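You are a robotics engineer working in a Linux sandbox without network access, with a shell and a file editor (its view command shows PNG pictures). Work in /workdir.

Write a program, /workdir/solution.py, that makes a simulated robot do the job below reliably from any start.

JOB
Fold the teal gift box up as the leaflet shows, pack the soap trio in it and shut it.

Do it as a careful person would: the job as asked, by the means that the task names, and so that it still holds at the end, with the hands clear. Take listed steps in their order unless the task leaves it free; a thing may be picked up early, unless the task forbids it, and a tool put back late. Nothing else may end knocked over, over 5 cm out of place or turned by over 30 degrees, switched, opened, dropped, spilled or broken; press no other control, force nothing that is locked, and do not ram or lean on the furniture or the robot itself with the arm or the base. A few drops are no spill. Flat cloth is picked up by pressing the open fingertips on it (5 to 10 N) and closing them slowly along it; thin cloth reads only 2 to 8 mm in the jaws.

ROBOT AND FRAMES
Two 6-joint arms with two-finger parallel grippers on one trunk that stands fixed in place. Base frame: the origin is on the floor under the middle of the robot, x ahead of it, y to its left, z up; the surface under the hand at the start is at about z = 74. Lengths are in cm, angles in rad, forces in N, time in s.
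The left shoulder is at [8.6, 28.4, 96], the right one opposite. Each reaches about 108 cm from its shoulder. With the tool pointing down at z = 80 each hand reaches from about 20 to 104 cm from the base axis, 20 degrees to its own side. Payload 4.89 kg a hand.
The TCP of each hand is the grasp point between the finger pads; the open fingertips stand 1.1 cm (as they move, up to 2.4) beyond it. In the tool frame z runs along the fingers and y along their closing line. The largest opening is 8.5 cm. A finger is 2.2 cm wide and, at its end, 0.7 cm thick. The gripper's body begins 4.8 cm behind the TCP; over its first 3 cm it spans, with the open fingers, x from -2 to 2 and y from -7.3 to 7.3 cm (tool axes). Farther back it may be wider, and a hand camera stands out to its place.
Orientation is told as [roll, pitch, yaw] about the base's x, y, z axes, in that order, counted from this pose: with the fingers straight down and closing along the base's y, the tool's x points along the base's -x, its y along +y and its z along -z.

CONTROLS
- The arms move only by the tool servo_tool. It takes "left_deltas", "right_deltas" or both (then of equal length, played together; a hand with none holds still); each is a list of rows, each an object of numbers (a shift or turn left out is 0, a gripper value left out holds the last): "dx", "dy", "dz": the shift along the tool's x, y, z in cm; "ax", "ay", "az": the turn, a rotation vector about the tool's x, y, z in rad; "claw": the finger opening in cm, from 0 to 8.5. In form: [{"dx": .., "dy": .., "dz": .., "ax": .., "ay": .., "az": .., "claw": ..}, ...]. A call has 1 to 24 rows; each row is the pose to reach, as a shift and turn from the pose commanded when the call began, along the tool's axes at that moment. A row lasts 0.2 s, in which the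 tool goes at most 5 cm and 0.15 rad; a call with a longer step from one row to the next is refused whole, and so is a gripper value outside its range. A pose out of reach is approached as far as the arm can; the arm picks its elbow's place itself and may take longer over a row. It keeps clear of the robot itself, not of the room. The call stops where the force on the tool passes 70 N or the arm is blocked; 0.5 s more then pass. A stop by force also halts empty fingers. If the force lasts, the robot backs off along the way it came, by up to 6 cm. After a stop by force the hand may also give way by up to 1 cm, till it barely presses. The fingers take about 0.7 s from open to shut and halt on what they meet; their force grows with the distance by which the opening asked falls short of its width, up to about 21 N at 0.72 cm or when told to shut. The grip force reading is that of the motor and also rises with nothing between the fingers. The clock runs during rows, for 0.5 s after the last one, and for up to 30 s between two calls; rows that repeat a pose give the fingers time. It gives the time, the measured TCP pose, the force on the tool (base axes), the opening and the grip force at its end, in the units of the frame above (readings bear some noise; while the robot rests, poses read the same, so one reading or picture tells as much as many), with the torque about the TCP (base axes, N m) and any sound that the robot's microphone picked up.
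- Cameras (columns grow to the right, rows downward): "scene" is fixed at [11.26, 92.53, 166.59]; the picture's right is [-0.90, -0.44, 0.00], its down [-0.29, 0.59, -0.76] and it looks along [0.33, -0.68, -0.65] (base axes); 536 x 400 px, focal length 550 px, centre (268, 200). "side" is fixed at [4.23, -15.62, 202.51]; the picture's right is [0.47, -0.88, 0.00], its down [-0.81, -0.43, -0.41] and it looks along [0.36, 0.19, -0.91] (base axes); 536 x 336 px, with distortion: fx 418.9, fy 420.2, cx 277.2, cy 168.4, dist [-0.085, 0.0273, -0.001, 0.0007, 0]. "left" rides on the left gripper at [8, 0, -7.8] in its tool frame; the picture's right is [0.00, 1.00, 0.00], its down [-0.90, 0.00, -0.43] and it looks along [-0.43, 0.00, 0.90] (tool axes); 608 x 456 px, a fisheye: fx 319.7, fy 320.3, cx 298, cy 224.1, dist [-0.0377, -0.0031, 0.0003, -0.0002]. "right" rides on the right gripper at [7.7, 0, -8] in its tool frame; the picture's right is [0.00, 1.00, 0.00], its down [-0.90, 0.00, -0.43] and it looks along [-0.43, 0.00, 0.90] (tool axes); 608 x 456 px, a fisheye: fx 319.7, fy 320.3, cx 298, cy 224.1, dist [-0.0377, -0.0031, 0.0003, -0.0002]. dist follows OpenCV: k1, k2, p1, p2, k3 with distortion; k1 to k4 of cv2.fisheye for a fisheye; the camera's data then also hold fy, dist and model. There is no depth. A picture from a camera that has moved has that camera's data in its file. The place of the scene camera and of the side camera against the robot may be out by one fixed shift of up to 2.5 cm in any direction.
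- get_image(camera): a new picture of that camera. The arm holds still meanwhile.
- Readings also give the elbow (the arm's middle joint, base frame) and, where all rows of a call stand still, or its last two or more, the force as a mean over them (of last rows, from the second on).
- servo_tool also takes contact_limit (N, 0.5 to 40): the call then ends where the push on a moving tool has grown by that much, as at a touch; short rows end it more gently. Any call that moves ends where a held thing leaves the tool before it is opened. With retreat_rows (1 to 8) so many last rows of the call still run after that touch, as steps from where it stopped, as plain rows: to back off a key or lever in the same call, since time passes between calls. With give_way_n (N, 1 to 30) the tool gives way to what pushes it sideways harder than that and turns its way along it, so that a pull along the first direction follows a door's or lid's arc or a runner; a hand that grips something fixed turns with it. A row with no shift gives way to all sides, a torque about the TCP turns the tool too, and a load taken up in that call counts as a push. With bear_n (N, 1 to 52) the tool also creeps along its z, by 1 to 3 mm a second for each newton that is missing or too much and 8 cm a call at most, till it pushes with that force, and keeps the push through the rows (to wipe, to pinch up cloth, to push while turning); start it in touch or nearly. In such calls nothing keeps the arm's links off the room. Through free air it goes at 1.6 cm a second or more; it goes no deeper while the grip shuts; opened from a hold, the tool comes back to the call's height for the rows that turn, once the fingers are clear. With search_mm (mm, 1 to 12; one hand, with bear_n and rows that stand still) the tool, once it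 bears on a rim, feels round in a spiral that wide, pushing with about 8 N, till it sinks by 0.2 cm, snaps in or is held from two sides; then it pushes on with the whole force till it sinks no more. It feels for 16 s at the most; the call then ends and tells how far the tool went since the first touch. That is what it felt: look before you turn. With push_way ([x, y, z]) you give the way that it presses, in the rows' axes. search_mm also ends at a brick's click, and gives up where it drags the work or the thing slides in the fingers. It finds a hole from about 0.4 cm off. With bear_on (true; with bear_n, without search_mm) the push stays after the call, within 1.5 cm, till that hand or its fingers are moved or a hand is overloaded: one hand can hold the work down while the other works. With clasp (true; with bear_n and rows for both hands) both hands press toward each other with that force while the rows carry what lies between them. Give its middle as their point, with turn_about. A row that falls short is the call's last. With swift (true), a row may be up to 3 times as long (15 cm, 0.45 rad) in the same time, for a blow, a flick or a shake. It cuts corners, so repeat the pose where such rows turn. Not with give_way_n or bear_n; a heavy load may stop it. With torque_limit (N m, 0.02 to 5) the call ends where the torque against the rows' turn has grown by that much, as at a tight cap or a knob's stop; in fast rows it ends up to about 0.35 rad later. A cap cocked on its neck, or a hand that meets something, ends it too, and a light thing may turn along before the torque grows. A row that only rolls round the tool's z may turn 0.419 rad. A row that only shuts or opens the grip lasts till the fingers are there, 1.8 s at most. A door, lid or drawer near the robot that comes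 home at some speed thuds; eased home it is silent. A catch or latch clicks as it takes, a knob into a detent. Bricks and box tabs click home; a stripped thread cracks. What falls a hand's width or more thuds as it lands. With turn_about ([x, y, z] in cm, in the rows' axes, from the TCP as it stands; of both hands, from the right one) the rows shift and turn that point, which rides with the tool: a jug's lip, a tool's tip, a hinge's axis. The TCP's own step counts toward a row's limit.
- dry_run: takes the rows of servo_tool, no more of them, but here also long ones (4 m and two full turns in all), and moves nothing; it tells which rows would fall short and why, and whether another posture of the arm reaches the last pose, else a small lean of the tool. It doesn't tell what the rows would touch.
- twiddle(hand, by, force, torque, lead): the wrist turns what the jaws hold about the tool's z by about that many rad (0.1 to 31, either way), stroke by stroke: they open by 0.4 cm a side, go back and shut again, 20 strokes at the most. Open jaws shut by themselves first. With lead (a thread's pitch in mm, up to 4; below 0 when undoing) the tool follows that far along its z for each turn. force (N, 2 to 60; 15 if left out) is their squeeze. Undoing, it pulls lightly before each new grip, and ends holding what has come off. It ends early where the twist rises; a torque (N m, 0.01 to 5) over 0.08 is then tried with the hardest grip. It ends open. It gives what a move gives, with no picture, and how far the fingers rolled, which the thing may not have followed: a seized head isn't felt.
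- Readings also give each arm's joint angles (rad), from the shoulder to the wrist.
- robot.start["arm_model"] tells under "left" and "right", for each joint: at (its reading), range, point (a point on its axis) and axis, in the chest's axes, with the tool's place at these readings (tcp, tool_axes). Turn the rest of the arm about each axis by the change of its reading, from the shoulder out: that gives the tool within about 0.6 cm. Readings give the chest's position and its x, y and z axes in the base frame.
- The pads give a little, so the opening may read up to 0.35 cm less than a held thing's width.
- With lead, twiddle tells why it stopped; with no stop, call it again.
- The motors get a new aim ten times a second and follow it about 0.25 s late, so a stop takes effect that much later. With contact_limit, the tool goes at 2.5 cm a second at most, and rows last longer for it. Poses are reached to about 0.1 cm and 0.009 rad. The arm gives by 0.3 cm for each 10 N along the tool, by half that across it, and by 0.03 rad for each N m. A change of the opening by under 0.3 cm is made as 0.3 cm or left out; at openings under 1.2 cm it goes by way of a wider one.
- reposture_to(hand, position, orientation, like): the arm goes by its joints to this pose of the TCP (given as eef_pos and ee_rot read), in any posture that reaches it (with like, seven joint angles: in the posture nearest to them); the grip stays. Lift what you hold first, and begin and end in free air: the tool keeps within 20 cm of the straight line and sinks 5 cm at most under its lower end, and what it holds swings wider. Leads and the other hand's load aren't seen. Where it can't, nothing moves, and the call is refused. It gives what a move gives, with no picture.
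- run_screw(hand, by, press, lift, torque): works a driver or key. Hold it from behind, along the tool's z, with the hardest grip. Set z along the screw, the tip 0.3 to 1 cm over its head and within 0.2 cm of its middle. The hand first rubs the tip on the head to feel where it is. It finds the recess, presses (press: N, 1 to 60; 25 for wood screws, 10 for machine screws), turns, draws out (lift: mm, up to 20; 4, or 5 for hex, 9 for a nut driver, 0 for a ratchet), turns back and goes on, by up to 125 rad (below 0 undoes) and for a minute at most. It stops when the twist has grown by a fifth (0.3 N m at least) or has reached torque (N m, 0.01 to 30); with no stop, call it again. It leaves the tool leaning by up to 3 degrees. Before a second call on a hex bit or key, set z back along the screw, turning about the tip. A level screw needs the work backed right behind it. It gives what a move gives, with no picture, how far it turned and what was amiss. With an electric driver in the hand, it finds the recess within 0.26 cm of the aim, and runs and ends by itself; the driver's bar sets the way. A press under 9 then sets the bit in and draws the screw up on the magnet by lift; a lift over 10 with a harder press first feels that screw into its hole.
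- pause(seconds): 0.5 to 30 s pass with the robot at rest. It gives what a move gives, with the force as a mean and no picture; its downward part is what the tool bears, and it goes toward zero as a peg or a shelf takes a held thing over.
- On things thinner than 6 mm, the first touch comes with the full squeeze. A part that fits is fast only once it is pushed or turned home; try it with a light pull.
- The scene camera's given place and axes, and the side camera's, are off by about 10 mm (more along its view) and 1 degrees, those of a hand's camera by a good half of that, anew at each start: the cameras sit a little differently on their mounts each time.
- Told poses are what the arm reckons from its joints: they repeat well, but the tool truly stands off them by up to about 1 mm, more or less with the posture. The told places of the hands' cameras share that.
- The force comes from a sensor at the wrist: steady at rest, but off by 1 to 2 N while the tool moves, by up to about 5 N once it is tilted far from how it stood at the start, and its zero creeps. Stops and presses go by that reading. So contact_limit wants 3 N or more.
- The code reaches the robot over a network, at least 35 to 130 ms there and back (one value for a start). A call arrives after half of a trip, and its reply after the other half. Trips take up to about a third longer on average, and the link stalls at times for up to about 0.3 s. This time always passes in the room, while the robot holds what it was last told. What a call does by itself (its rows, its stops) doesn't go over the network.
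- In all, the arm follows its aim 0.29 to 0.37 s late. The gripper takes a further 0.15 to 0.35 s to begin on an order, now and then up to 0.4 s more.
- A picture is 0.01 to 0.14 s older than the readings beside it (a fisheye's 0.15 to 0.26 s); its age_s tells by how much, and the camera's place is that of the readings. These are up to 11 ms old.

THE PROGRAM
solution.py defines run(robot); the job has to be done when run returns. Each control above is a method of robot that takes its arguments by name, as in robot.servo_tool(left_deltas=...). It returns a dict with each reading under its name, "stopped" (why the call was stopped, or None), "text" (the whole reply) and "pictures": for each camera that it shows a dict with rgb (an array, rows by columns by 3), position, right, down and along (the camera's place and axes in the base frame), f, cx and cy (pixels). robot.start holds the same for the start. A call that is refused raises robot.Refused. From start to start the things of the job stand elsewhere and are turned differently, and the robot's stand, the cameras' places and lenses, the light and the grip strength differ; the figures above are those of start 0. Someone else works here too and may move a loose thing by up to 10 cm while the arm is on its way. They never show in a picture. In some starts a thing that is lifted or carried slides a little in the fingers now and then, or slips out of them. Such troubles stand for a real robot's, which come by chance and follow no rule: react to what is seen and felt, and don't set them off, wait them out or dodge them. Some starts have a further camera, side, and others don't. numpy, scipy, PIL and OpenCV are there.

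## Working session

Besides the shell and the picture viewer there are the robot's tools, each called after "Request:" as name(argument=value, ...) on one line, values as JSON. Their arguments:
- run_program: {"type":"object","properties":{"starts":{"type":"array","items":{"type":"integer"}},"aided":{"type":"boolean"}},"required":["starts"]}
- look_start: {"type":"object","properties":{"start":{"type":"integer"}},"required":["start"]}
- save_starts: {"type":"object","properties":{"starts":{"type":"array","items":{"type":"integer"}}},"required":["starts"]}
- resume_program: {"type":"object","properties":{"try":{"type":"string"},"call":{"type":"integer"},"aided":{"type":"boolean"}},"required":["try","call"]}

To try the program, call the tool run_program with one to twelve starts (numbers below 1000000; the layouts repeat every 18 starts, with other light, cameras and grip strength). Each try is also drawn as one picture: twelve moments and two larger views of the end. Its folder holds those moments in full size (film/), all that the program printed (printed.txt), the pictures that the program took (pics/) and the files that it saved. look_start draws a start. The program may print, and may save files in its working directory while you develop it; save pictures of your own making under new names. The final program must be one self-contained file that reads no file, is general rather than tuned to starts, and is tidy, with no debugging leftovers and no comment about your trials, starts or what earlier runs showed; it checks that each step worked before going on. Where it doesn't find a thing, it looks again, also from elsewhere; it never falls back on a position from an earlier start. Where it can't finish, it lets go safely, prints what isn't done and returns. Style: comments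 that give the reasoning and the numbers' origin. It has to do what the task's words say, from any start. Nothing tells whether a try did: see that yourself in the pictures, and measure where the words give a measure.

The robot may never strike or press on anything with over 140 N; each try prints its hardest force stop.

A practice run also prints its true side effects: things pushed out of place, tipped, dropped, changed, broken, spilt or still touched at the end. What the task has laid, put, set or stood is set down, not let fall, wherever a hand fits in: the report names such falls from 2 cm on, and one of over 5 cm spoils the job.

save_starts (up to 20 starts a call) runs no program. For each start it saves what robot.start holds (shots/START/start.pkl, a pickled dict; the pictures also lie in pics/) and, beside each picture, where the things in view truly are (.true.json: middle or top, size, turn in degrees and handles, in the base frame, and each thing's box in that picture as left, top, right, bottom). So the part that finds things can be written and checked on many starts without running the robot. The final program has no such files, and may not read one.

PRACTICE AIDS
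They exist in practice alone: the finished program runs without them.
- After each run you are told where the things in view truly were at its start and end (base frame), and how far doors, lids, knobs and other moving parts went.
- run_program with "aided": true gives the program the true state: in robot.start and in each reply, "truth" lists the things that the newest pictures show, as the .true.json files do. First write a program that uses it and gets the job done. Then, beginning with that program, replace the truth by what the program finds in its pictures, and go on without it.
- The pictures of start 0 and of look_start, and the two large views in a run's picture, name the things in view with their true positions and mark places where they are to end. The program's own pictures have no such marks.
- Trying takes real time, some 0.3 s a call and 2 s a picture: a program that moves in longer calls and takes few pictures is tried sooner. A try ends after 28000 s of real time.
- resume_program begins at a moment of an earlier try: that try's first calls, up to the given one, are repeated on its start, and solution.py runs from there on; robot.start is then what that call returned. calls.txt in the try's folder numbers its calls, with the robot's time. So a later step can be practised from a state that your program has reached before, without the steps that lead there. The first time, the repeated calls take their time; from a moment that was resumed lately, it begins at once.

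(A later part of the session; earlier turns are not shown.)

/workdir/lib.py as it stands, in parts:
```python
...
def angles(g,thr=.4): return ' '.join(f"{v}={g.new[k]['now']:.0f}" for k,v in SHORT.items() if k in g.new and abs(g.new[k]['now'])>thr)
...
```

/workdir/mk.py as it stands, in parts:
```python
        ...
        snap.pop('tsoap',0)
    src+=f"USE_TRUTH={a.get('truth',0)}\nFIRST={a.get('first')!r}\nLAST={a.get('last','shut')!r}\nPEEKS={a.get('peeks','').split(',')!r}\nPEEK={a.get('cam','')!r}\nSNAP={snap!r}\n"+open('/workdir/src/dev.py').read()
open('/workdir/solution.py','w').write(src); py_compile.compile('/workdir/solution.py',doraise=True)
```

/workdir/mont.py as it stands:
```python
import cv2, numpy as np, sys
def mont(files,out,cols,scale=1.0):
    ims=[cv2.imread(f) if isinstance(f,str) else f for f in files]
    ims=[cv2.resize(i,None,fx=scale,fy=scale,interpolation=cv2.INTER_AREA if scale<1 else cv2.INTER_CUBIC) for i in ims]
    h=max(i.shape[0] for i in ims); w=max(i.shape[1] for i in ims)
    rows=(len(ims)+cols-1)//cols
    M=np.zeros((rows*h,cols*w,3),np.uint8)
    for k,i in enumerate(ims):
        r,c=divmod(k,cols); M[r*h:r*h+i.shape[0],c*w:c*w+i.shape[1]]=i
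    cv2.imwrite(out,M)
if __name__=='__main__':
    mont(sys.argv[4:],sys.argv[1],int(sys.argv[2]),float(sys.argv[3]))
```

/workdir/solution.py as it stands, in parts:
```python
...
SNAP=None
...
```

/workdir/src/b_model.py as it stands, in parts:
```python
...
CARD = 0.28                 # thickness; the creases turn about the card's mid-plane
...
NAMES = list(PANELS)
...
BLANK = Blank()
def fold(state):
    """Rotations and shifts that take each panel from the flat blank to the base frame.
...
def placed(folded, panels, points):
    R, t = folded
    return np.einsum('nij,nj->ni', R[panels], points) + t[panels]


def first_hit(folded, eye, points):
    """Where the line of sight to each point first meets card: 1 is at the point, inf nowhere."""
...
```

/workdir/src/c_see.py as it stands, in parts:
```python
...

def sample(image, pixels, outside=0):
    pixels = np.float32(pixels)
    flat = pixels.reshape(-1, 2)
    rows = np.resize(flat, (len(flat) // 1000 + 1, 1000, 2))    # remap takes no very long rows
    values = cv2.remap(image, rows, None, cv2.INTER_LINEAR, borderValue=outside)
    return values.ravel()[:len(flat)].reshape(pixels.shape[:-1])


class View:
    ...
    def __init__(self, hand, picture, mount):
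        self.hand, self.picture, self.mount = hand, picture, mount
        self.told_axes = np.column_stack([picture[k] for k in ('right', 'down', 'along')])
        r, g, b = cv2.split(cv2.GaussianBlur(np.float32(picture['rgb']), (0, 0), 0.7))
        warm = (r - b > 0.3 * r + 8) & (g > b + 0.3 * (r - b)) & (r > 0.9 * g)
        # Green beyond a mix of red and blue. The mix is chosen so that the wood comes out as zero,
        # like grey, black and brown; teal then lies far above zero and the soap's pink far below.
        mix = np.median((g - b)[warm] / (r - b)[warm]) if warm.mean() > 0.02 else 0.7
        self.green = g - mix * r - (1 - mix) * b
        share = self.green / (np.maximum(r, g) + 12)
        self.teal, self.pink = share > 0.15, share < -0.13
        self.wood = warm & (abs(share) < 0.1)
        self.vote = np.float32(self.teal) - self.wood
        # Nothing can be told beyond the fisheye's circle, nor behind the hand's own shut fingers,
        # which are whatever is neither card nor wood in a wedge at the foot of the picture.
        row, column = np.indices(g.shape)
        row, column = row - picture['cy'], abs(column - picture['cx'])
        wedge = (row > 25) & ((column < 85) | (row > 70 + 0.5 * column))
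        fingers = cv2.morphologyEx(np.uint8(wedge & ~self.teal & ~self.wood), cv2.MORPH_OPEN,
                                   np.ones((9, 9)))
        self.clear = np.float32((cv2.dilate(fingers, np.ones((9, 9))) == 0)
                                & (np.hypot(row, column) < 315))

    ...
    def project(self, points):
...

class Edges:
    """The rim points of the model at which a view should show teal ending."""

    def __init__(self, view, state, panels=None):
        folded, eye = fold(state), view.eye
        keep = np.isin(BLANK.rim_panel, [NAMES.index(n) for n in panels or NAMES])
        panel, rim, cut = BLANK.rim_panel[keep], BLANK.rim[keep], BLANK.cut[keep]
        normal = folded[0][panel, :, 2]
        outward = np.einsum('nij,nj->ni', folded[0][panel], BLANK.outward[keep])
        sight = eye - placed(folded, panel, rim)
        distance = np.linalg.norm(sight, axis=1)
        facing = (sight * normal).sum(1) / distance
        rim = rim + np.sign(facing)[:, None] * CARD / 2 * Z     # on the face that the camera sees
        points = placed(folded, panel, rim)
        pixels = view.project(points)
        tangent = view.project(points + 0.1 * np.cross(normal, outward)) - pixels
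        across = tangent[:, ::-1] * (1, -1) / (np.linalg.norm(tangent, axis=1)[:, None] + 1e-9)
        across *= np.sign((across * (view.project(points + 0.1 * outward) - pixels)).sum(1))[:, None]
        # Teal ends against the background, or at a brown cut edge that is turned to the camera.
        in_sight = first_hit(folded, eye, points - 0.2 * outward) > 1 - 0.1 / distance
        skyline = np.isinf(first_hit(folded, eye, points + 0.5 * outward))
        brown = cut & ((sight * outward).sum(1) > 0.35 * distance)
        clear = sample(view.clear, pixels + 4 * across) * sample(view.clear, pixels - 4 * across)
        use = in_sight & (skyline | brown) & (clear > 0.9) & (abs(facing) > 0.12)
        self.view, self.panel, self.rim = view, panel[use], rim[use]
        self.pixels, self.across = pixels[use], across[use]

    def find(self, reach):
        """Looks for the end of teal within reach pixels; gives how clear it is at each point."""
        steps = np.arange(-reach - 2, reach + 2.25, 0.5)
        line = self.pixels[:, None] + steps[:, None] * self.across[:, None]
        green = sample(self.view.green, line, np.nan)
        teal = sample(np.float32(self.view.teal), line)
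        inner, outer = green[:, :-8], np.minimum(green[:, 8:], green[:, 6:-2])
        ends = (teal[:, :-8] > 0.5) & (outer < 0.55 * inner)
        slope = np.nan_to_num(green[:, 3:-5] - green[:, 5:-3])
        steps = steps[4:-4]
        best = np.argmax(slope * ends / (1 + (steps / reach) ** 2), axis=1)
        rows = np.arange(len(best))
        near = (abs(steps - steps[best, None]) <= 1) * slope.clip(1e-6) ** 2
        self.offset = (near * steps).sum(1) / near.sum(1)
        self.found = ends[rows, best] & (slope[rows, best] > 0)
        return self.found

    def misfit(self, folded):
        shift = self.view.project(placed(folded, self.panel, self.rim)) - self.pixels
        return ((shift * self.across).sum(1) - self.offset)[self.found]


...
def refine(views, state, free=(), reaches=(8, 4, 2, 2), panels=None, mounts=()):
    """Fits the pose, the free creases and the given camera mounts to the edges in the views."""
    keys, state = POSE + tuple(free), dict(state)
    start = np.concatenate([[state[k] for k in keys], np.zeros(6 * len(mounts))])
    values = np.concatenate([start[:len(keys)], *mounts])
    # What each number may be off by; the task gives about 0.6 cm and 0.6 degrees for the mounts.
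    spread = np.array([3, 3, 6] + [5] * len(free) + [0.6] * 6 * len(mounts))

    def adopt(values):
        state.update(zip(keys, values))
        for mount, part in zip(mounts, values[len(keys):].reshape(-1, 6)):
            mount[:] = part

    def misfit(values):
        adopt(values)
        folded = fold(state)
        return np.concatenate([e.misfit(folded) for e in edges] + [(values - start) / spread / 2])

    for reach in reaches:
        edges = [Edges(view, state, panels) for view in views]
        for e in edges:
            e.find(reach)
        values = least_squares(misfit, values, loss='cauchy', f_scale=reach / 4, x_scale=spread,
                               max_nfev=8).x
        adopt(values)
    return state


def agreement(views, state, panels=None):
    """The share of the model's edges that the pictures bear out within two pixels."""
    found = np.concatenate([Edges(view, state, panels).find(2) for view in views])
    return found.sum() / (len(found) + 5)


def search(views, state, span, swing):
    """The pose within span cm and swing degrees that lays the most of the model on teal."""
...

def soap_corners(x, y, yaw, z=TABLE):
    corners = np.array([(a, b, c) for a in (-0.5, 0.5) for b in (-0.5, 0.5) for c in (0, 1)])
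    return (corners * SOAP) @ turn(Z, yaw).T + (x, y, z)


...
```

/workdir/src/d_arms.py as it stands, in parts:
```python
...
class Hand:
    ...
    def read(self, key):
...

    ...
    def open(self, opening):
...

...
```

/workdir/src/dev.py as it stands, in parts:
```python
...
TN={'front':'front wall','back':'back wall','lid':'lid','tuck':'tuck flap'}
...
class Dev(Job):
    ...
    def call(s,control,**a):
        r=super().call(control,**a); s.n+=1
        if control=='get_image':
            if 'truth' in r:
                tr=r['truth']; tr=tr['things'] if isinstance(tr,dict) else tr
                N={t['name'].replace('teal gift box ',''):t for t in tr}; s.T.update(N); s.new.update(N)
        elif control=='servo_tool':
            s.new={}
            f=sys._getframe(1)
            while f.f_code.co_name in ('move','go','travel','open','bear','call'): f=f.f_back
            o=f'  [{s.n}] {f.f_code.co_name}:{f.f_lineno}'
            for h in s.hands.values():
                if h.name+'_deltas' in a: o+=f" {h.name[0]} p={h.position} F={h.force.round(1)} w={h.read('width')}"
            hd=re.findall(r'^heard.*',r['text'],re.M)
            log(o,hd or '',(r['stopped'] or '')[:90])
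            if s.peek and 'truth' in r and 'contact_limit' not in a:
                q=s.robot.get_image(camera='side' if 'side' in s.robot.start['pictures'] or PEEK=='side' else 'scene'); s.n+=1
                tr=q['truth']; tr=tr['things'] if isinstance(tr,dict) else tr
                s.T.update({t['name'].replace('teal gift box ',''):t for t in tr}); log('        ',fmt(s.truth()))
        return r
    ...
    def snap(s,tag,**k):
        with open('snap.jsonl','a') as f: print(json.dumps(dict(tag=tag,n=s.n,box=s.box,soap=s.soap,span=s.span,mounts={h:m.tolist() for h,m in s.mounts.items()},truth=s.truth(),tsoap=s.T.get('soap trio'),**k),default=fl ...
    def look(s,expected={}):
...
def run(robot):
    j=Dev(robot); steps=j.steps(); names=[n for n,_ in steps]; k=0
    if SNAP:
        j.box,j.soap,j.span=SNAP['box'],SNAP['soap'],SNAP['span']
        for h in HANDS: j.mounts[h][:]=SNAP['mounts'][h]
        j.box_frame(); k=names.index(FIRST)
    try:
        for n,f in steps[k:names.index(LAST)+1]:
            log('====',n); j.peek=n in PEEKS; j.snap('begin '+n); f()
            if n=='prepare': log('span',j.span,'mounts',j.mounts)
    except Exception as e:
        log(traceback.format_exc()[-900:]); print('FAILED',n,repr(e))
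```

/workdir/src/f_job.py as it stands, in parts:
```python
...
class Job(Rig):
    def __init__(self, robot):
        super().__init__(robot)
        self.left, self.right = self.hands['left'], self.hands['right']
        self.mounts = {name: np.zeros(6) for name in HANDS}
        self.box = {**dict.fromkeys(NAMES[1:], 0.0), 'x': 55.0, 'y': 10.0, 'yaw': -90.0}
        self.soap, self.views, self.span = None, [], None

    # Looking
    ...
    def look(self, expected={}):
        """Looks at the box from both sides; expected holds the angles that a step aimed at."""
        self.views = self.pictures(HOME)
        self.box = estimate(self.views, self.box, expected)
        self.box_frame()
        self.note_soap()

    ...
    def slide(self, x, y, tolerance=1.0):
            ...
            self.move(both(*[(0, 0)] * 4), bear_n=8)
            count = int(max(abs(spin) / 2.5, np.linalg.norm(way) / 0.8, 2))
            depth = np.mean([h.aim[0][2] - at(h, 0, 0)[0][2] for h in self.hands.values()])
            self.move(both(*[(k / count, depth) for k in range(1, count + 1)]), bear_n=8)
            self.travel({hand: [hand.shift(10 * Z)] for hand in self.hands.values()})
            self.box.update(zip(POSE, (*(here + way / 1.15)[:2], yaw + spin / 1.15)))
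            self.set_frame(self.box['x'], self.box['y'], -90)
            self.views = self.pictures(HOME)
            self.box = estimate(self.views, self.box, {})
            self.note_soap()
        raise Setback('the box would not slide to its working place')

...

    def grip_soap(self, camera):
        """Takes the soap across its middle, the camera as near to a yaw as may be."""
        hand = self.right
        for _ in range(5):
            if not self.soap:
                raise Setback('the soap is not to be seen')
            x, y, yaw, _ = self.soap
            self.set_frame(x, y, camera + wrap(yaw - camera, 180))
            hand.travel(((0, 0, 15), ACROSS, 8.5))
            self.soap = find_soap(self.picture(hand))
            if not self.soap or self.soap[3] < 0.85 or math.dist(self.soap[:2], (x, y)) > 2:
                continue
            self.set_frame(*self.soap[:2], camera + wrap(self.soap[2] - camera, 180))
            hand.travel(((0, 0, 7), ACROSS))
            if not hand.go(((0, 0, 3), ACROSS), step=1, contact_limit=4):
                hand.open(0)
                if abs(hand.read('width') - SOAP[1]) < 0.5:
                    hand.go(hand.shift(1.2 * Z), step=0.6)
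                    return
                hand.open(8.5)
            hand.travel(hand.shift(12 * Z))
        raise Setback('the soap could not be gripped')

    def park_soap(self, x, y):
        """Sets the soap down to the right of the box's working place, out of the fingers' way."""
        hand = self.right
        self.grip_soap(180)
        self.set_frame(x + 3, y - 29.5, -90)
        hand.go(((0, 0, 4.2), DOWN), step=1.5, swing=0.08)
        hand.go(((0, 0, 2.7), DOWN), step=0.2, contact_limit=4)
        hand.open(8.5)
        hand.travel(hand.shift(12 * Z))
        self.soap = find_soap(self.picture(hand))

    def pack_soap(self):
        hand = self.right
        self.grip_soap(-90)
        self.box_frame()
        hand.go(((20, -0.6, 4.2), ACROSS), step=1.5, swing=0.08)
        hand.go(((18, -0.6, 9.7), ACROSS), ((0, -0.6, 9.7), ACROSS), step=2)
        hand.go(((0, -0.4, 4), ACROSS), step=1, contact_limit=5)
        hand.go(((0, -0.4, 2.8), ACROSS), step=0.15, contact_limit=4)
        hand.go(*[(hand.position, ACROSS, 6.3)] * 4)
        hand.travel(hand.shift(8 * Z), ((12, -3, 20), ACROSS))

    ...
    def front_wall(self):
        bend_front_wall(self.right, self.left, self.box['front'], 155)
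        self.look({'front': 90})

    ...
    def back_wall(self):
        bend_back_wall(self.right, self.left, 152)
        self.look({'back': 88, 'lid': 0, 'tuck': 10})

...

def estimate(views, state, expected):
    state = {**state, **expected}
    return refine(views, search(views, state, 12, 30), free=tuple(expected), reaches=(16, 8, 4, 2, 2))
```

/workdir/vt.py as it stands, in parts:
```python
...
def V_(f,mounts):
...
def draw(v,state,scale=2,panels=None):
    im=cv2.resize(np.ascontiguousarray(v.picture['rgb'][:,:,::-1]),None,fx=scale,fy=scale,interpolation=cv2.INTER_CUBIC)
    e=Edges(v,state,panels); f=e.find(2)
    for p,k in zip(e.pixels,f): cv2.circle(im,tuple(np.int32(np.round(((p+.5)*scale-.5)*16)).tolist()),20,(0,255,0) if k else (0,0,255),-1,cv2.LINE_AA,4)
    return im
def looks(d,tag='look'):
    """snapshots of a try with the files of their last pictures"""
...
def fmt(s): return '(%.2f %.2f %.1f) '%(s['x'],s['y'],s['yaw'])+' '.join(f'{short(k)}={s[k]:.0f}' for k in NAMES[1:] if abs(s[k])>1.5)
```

View /workdir/v/a.png

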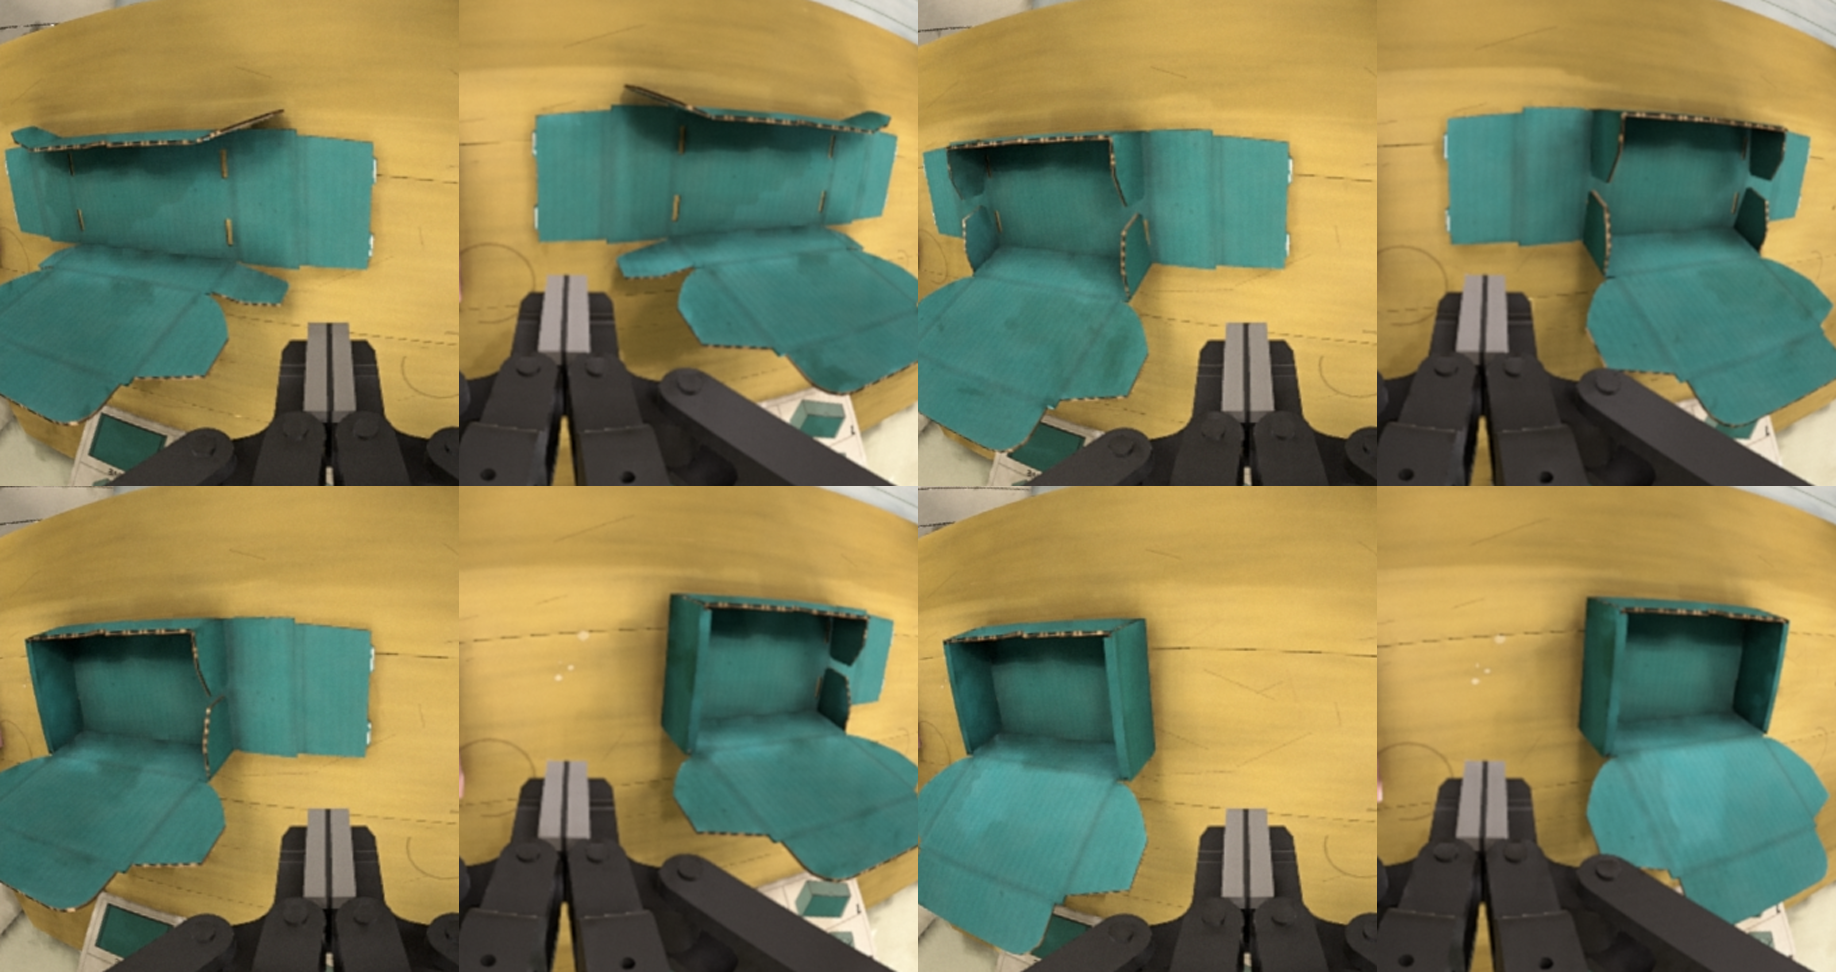

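```bash
cd /workdir && python3 - <<'EOF'
s=open('src/f_job.py').read()
i=s.index('def estimate('); s=s[:i]
s=s.replace("self.box = estimate(self.views, self.box, expected)","self.loose |= set(expected)\n        self.box = estimate(self.views, self.box, expected, self.loose)")
s=s.replace("estimate(self.views, self.box, {})","estimate(self.views, self.box, {}, self.loose)")
s=s.replace("self.soap, self.views, self.span = None, [], None","self.soap, self.views, self.span = None, [], None\n        self.loose = set()      # the creases that are bent but not locked")
s=s.replace("self.grip_soap(180)","self.grip_soap()").replace("self.grip_soap(-90)","self.grip_soap()")
s=s.replace('''def grip_soap(self, camera):
        """Takes the soap across its middle, the camera as near to a yaw as may be."""
        hand = self.right''','''def grip_soap(self):
        """Takes the soap across its middle and lifts it just clear of the table."""
        hand, camera = self.right, -135     # the camera's side is chosen within the wrist's range''')
s=s.replace("self.look({'front': 90})","self.look({'front': 90, 'left front ear': -18, 'right front ear': -18})")
s=s.replace("self.look({'back': 88, 'lid': 0, 'tuck': 10})","self.look({'back': 88, 'lid': 0, 'tuck': 5, 'left back ear': -16, 'right back ear': -16})")
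open('src/f_job.py','w').write(s)
s=open('src/c_see.py').read()
s=s.replace("def soap_corners(",'''def evidence(views, state):
    """Edges of the model that the pictures show, less most of those that they do not."""
    found = np.concatenate([Edges(view, state).find(2) for view in views])
    return found.sum() - 0.7 * (~found).sum()


def estimate(views, state, expected, loose):
    """The box's state after a step. The creases that the step was to bend are tried at all angles."""
    free = [name for name in NAMES if name in loose]
    guesses = [{**state, **expected}, state][:1 + bool(expected)]
    fits = [refine(views, guess, free) for guess in guesses]
    if max(agreement(views, fit) for fit in fits) < 0.8:    # it may have been moved, by up to 10 cm
        fits += [refine(views, search(views, guess, 14, 40), free, (16, 8, 4, 2)) for guess in guesses]
    best = max(fits, key=lambda fit: evidence(views, fit))
    for _ in range(2):
        before = dict(best)
        for name in [name for name in NAMES if name in expected]:
            trials = [best] + [{**best, name: angle} for angle in np.arange(-48, 150, 4.0)]
            scores = [evidence(views, trial) + 3 * (trial is best) for trial in trials]
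            best = trials[np.argmax(scores)]
        if best == before:
            break
        best = refine(views, best, free, (4, 2, 2))
    return best


def soap_corners(''')
open('src/c_see.py','w').write(s)
s=open('src/dev.py').read()
s=s.replace("tsoap=s.T.get('soap trio'),","tsoap=s.T.get('soap trio'),npic=s.npic,loose=sorted(s.loose),fresh=[k for k,n in TN.items() if n in s.new],")
s=s.replace("        if control=='get_image':\n","        if control=='get_image':\n            s.npic+=1\n").replace("else 'scene'); s.n+=1","else 'scene'); s.n+=1; s.npic+=1")
s=s.replace("j.box,j.soap,j.span=SNAP['box'],SNAP['soap'],SNAP['span']","j.box,j.soap,j.span,j.loose=SNAP['box'],SNAP['soap'],SNAP['span'],set(SNAP.get('loose',['front','back','lid','tuck']))")
open('src/dev.py','w').write(s)
EOF
cat > t.py <<'EOF'
from vt import *
L=looks('runs/058_start1'); loose=set(); prev=None; rng=np.random.default_rng(0)
for i,s in enumerate(L):
    vs=[V_(f,s['mounts']) for f in s['files']]; ex=dict(s['expected'])
    if s['step']=='front': ex.update({'left front ear':-18,'right front ear':-18})
    if s['step']=='back': ex.update({'left back ear':-16,'right back ear':-16})
    loose|=set(ex); before=prev or s['before']
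    t=time.time(); st=estimate(vs,before,ex,loose); t=time.time()-t
    print(s['step'],'\n  T',fmt(s['truth']),'\n  E',fmt(st),'%.2f %.1fs'%(agreement(vs,st),t))
    a=rng.uniform(0,6.3); b={**before,'x':before['x']+10*np.cos(a),'y':before['y']+10*np.sin(a),'yaw':before['yaw']+rng.uniform(-25,25)}
    m=estimate(vs,b,ex,loose); print('  M',fmt(m),'%.2f'%agreement(vs,m))
    if i: 
        m=estimate(pv,before,ex,loose); print('  N',fmt(m),'%.2f'%agreement(pv,m))
    if 'wall' in s['step']:
        h=s['step'].split()[0]; lock={f'{h} {k}':90 for k in ('outer','top','inner','front ear','back ear')}; st.update(lock); loose-=set(lock)
    prev=st; pv=vs
EOF
python3 t.py
```

```text
prepare 
  T (40.21 0.33 -88.8)  
  E (40.28 0.22 -88.8)  0.97 0.1s
  M (40.28 0.22 -88.8)  0.97
front 
  T (40.95 0.29 -86.5) front=88 Lfe=-18 Rfe=-18 
  E (41.02 0.15 -86.7) front=87 Lfe=-18 Rfe=-17 0.95 2.1s
  M (41.02 0.15 -86.7) front=87 Lfe=-18 Rfe=-17 0.96
  N (40.28 0.22 -88.8)  0.97
handle 
  T (40.28 0.00 -88.8) front=88 Lfe=-18 Rfe=-18 
  E (40.32 -0.13 -88.9) front=88 tuck=64 Lfe=-17 Rfe=-17 0.95 1.0s
  M (40.32 -0.13 -88.9) front=88 tuck=64 Lfe=-17 Rfe=-17 0.95
  N (41.01 0.14 -86.7) front=87 Lfe=-17 Rfe=-17 0.95
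back 
  T (40.27 0.13 -89.1) front=88 tuck=2 Lfe=-18 Lbe=-16 Rfe=-18 Rbe=-16 
  E (40.31 0.03 -89.3) front=87 back=88 Lfe=-17 Lbe=-17 Rfe=-18 Rbe=-18 0.92 3.1s
  M (40.31 0.03 -89.3) front=87 back=88 Lfe=-17 Lbe=-17 Rfe=-17 Rbe=-18 0.92
  N (40.33 -0.14 -88.9) front=88 tuck=63 Lfe=-17 Rfe=-18 0.95
right ears 
  T (40.30 0.13 -89.4) front=88 back=88 tuck=2 Lfe=-18 Lbe=-16 Rfe=88 Rbe=88 
  E (40.34 0.03 -89.2) front=82 back=80 Lfe=-17 Lbe=-17 Rfe=87 Rbe=87 0.87 2.9s
  M (40.34 0.03 -89.2) front=82 back=80 Lfe=-17 Lbe=-17 Rfe=87 Rbe=87 0.87
  N (40.26 0.03 -89.2) front=138 back=87 lid=2 Lfe=-7 Lbe=-18 Rfe=-8 Rbe=-18 0.84
left ears 
  T (40.30 0.13 -89.4) front=83 back=80 tuck=2 Lfe=88 Lbe=91 Rfe=88 Rbe=88 
  E (40.35 0.03 -89.2) front=81 back=80 Lfe=87 Lbe=91 Rfe=87 Rbe=86 0.84 3.1s
  M (40.35 0.03 -89.2) front=81 back=80 Lfe=87 Lbe=91 Rfe=87 Rbe=86 0.85
  N (40.34 0.03 -89.2) front=82 back=80 Lfe=-17 Lbe=-18 Rfe=87 Rbe=87 0.87
square 
  T (40.33 0.17 -90.9) front=83 back=80 tuck=2 Lfe=88 Lbe=91 Rfe=88 Rbe=88 
  E (40.33 0.07 -91.0) front=140 back=85 Lfe=87 Lbe=90 Rfe=86 Rbe=86 0.86 1.6s
  M (40.33 0.07 -91.0) front=140 back=85 Lfe=87 Lbe=90 Rfe=87 Rbe=86 0.86
  N (40.35 0.03 -89.3) front=81 back=80 Lfe=87 Lbe=91 Rfe=87 Rbe=86 0.85
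right wall 
  T (40.37 0.07 -90.9) front=84 back=85 tuck=2 Lfe=88 Lbe=91 Rfe=90 Rbe=90 Ro=90 Rt=93 Ri=87 
  E (40.35 -0.01 -91.2) front=147 back=87 lid=2 Lfe=87 Lbe=90 Rfe=107 Rbe=83 Ro=88 Rt=49 Ri=140 0.91 2.3s
  M (40.43 -0.01 -91.0) front=112 back=88 Lfe=96 Lbe=91 Rfe=95 Rbe=83 Ro=89 Rt=44 Ri=144 0.81
  N (40.34 0.07 -91.0) front=137 back=85 Lfe=87 Lbe=90 Rfe=86 Rbe=86 0.84
left wall 
  T (40.47 0.20 -90.9) front=88 back=88 tuck=2 Lfe=90 Lbe=90 Lo=90 Lt=90 Li=89 Rfe=90 Rbe=90 Ro=90 Rt=95 Ri=86 
  E (40.51 0.12 -91.0) front=116 back=89 Lfe=103 Lbe=74 Lo=90 Lt=31 Li=156 Rfe=90 Rbe=90 Ro=90 Rt=90 Ri=90 0.77 2.4s
  M (40.53 0.12 -91.0) front=103 back=89 Lfe=90 Lbe=84 Lo=89 Lt=33 Li=155 Rfe=90 Rbe=90 Ro=90 Rt=90 Ri=90 0.78
  N (40.43 -0.01 -91.1) front=106 back=88 Lfe=92 Lbe=91 Rfe=90 Rbe=90 Ro=90 Rt=90 Ri=90 0.82
lid back 
  T (40.47 0.10 -90.9) front=89 back=89 tuck=-5 Lfe=90 Lbe=90 Lo=90 Lt=92 Li=89 Rfe=90 Rbe=90 Ro=90 Rt=95 Ri=86 
  E (40.50 -0.02 -91.1) front=89 back=89 lid=-20 tuck=-4 Lfe=90 Lbe=90 Lo=90 Lt=90 Li=90 Rfe=90 Rbe=90 Ro=90 Rt=90 Ri=90 0.91 0.9s
  M (40.50 -0.02 -91.2) front=113 back=89 lid=-20 tuck=-4 Lfe=90 Lbe=90 Lo=90 Lt=90 Li=90 Rfe=90 Rbe=90 Ro=90 Rt=90 Ri=90 0.80
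  N (40.53 0.12 -91.0) front=89 back=89 Lfe=90 Lbe=90 Lo=90 Lt=90 Li=90 Rfe=90 Rbe=90 Ro=90 Rt=90 Ri=90 0.90
```

```bash
cd /workdir && python3 - <<'EOF'
s=open('src/c_see.py').read()
i=s.index('class Edges:'); j=s.index('    def misfit(self, folded):')
s=s[:i]+'''class Edges:
    """The rim points of the model at which a view should show teal ending."""

    def __init__(self, view, state):
        folded, eye, panel = fold(state), view.eye, BLANK.rim_panel
        middle = placed(folded, panel, BLANK.rim)
        outward = np.einsum('nij,nj->ni', folded[0][panel], BLANK.outward)
        distance = np.linalg.norm(eye - middle, axis=1)
        sight = (eye - middle) / distance[:, None]
        facing = (sight * folded[0][panel, :, 2]).sum(1)
        side = np.where(facing < 0, -1, 1)[:, None]
        normal = side * folded[0][panel, :, 2]      # of the face that the camera sees
        # That face's teal ends against the background, or at a brown cut edge that is turned to
        # the camera. Where more card lies behind such an edge, its teal ends at the edge's far side.
        near, far = middle + CARD / 2 * normal, middle - CARD / 2 * normal
        in_sight = first_hit(folded, eye, near - 0.2 * outward) > 1 - 0.1 / distance
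        behind = first_hit(folded, eye, middle + 0.4 * (outward - normal))
        brown = BLANK.cut & ((sight * outward).sum(1) > 0.4)
        use = np.concatenate([in_sight & (np.isinf(behind) | brown) & (abs(facing) > 0.12),
                              in_sight & brown & np.isfinite(behind) & (behind > 1)])
        points = np.vstack([near, far])[use]
        away = np.vstack([outward - normal, normal - outward])[use]
        pixels = view.project(points)
        tangent = view.project(points + 0.1 * np.tile(np.cross(normal, outward), (2, 1))[use]) - pixels
        across = tangent[:, ::-1] * (1, -1) / (np.linalg.norm(tangent, axis=1)[:, None] + 1e-9)
        across *= np.sign((across * (view.project(points + 0.1 * away) - pixels)).sum(1))[:, None]
        clear = sample(view.clear, pixels + 4 * across) * sample(view.clear, pixels - 4 * across) > 0.9
        self.view, self.pixels, self.across = view, pixels[clear], across[clear]
        self.panel = np.tile(panel, 2)[use][clear]
        self.rim = np.vstack([BLANK.rim + side * CARD / 2 * Z, BLANK.rim - side * CARD / 2 * Z])[use][clear]

    def find(self, reach):
        """Looks for the end of teal within reach pixels of each point; gives where it was found."""
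        steps = np.arange(-reach - 2, reach + 2.25, 0.5)
        line = self.pixels[:, None] + steps[:, None] * self.across[:, None]
        green, share = sample(self.view.green, line), sample(self.view.share, line)
        # A shadow's edge darkens the teal, but leaves its share of the colour as it is.
        inner, outer = share[:, :-8], np.minimum(share[:, 8:], share[:, 6:-2])
        slope = ((inner > TEAL) & (outer < 0.6 * inner)) * (green[:, 3:-5] - green[:, 5:-3]).clip(0)
        steps = steps[4:-4]
        best = np.argmax(slope / (1 + (steps / reach) ** 2), axis=1)
        near = (abs(steps - steps[best, None]) <= 1) * (green[:, 3:-5] - green[:, 5:-3]).clip(1e-3) ** 2
        self.offset = (near * steps).sum(1) / near.sum(1)
        self.found = slope.any(1)
        return self.found

'''+s[j:]
s=s.replace("""        share = self.green / (np.maximum(r, g) + 12)
        self.teal, self.pink = share > 0.15, share < -0.13
        self.wood = warm & (abs(share) < 0.1)""","""        self.share = self.green / (np.maximum(r, g) + 12)
        self.teal, self.pink = self.share > TEAL, self.share < -0.13
        self.wood = warm & (abs(self.share) < 0.1)""")
s=s.replace("def sample(image, pixels, outside=0):","TEAL = 0.15     # less than half of the card's share of green, see View\n\n\ndef sample(image, pixels):").replace(", cv2.INTER_LINEAR, borderValue=outside)",", cv2.INTER_LINEAR)")
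s=s.replace(", panels=None","").replace("Edges(view, state, panels)","Edges(view, state)")
s=s.replace("np.arange(-48, 150, 4.0)]","np.arange(*RESTS[name.split()[-1]], 4.0)]")
s=s.replace("def estimate(","""# The angles at which a crease can come to rest: at most 0.6 of the 180 degrees it can be bent to.
RESTS = {'front': (0, 105), 'back': (0, 105), 'ear': (-32, 113), 'outer': (0, 97), 'top': (0, 105),
         'inner': (-12, 105), 'lid': (-48, 97), 'tuck': (-24, 113), 'wing': (-12, 113)}


def estimate(""")
open('src/c_see.py','w').write(s)
s=open('vt.py').read()
s=s.replace("Edges(v,state,panels)","Edges(v,state)")
open('vt.py','w').write(s)
EOF
python3 t.py | sed -E 's/ [LR](fe|be|o|t|i)=90//g'
```

```text
prepare 
  T (40.21 0.33 -88.8)  
  E (40.28 0.22 -88.8)  0.98 0.1s
  M (40.28 0.22 -88.8)  0.98
front 
  T (40.95 0.29 -86.5) front=88 Lfe=-18 Rfe=-18 
  E (41.00 0.15 -86.7) front=89 Lfe=-19 Rfe=-18 0.96 1.3s
  M (41.00 0.15 -86.7) front=89 Lfe=-19 Rfe=-18 0.96
  N (40.28 0.22 -88.8) Rfe=-2 0.98
handle 
  T (40.28 0.00 -88.8) front=88 Lfe=-18 Rfe=-18 
  E (40.32 -0.14 -88.9) front=89 tuck=64 Lfe=-20 Rfe=-20 0.94 0.7s
  M (40.32 -0.14 -88.9) front=89 tuck=64 Lfe=-20 Rfe=-20 0.94
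  N (41.00 0.15 -86.7) front=89 Lfe=-19 Rfe=-18 0.96
back 
  T (40.27 0.13 -89.1) front=88 tuck=2 Lfe=-18 Lbe=-16 Rfe=-18 Rbe=-16 
  E (40.29 0.03 -89.2) front=89 back=88 Lfe=-21 Lbe=-18 Rfe=-19 Rbe=-18 0.91 2.3s
  M (40.29 0.03 -89.2) front=89 back=88 Lfe=-18 Lbe=-18 Rfe=-20 Rbe=-18 0.92
  N (40.33 -0.14 -88.9) front=89 tuck=64 Lfe=-21 Rfe=-20 0.95
right ears 
  T (40.30 0.13 -89.4) front=88 back=88 tuck=2 Lfe=-18 Lbe=-16 Rfe=88 Rbe=88 
  E (40.32 0.03 -89.2) front=84 back=80 tuck=-39 Lfe=-21 Lbe=-18 Rfe=88 Rbe=87 0.85 2.0s
  M (40.32 0.04 -89.2) front=84 back=80 Lfe=-21 Lbe=-18 Rfe=88 Rbe=87 0.88
  N (40.29 0.03 -89.2) front=89 back=88 Lfe=-21 Lbe=-17 Rfe=-19 Rbe=-18 0.91
left ears 
  T (40.30 0.13 -89.4) front=83 back=80 tuck=2 Lfe=88 Lbe=91 Rfe=88 Rbe=88 
  E (40.35 0.03 -89.3) front=85 back=82 Lfe=89 Lbe=92 Rfe=88 Rbe=88 0.87 2.0s
  M (40.34 0.03 -89.3) front=85 back=82 lid=-2 tuck=-41 Lfe=89 Lbe=92 Rfe=88 Rbe=88 0.84
  N (40.32 0.03 -89.2) front=84 back=80 tuck=-39 Lfe=-20 Lbe=-18 Rfe=88 Rbe=87 0.85
square 
  T (40.33 0.17 -90.9) front=83 back=80 tuck=2 Lfe=88 Lbe=91 Rfe=88 Rbe=88 
  E (40.35 0.07 -91.0) front=85 back=87 lid=-2 tuck=2 Lfe=89 Lbe=93 Rfe=88 Rbe=87 0.89 1.2s
  M (40.35 0.07 -91.0) front=85 back=87 lid=-2 tuck=2 Lfe=89 Lbe=93 Rfe=88 Rbe=87 0.89
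  N (40.35 0.03 -89.3) front=85 back=82 Lfe=89 Lbe=92 Rfe=88 Rbe=88 0.87
right wall 
  T (40.37 0.07 -90.9) front=84 back=85 tuck=2 Lfe=88 Lbe=91 Rt=93 Ri=87 
  E (40.34 -0.03 -91.2) front=80 back=89 tuck=2 Lfe=89 Lbe=91 Rfe=87 Rbe=101 Ro=92 Rt=39 Ri=89 0.87 2.1s
  M (40.42 -0.03 -91.0) front=89 back=90 tuck=2 Lfe=89 Lbe=92 Rfe=58 Rbe=60 Ro=65 Rt=85 0.86
  N (40.36 0.07 -90.9) front=85 back=87 lid=-2 tuck=2 Lfe=89 Lbe=93 Rfe=88 Rbe=87 0.89
left wall 
  T (40.47 0.20 -90.9) front=88 back=88 tuck=2 Li=89 Rt=95 Ri=86 
  E (40.40 0.10 -90.9) front=81 back=89 tuck=2 Lfe=86 Lbe=78 Lo=83 Lt=72 0.79 1.2s
  M (40.41 0.10 -90.9) front=81 back=89 Lfe=72 Lbe=56 Lo=92 Lt=30 Li=88 0.79
  N (40.33 -0.03 -91.2) front=81 back=89 tuck=2 Lfe=88 Lbe=91 Lt=-2 0.88
lid back 
  T (40.47 0.10 -90.9) front=89 back=89 tuck=-5 Lt=92 Li=89 Rt=95 Ri=86 
  E (40.38 -0.05 -90.9) front=81 back=88 lid=-18 tuck=-5 0.77 0.9s
  M (40.47 -0.04 -91.0) front=90 back=89 lid=-19 tuck=-5 0.81
  N (40.40 0.11 -90.9) front=81 back=89 tuck=2 0.77
```

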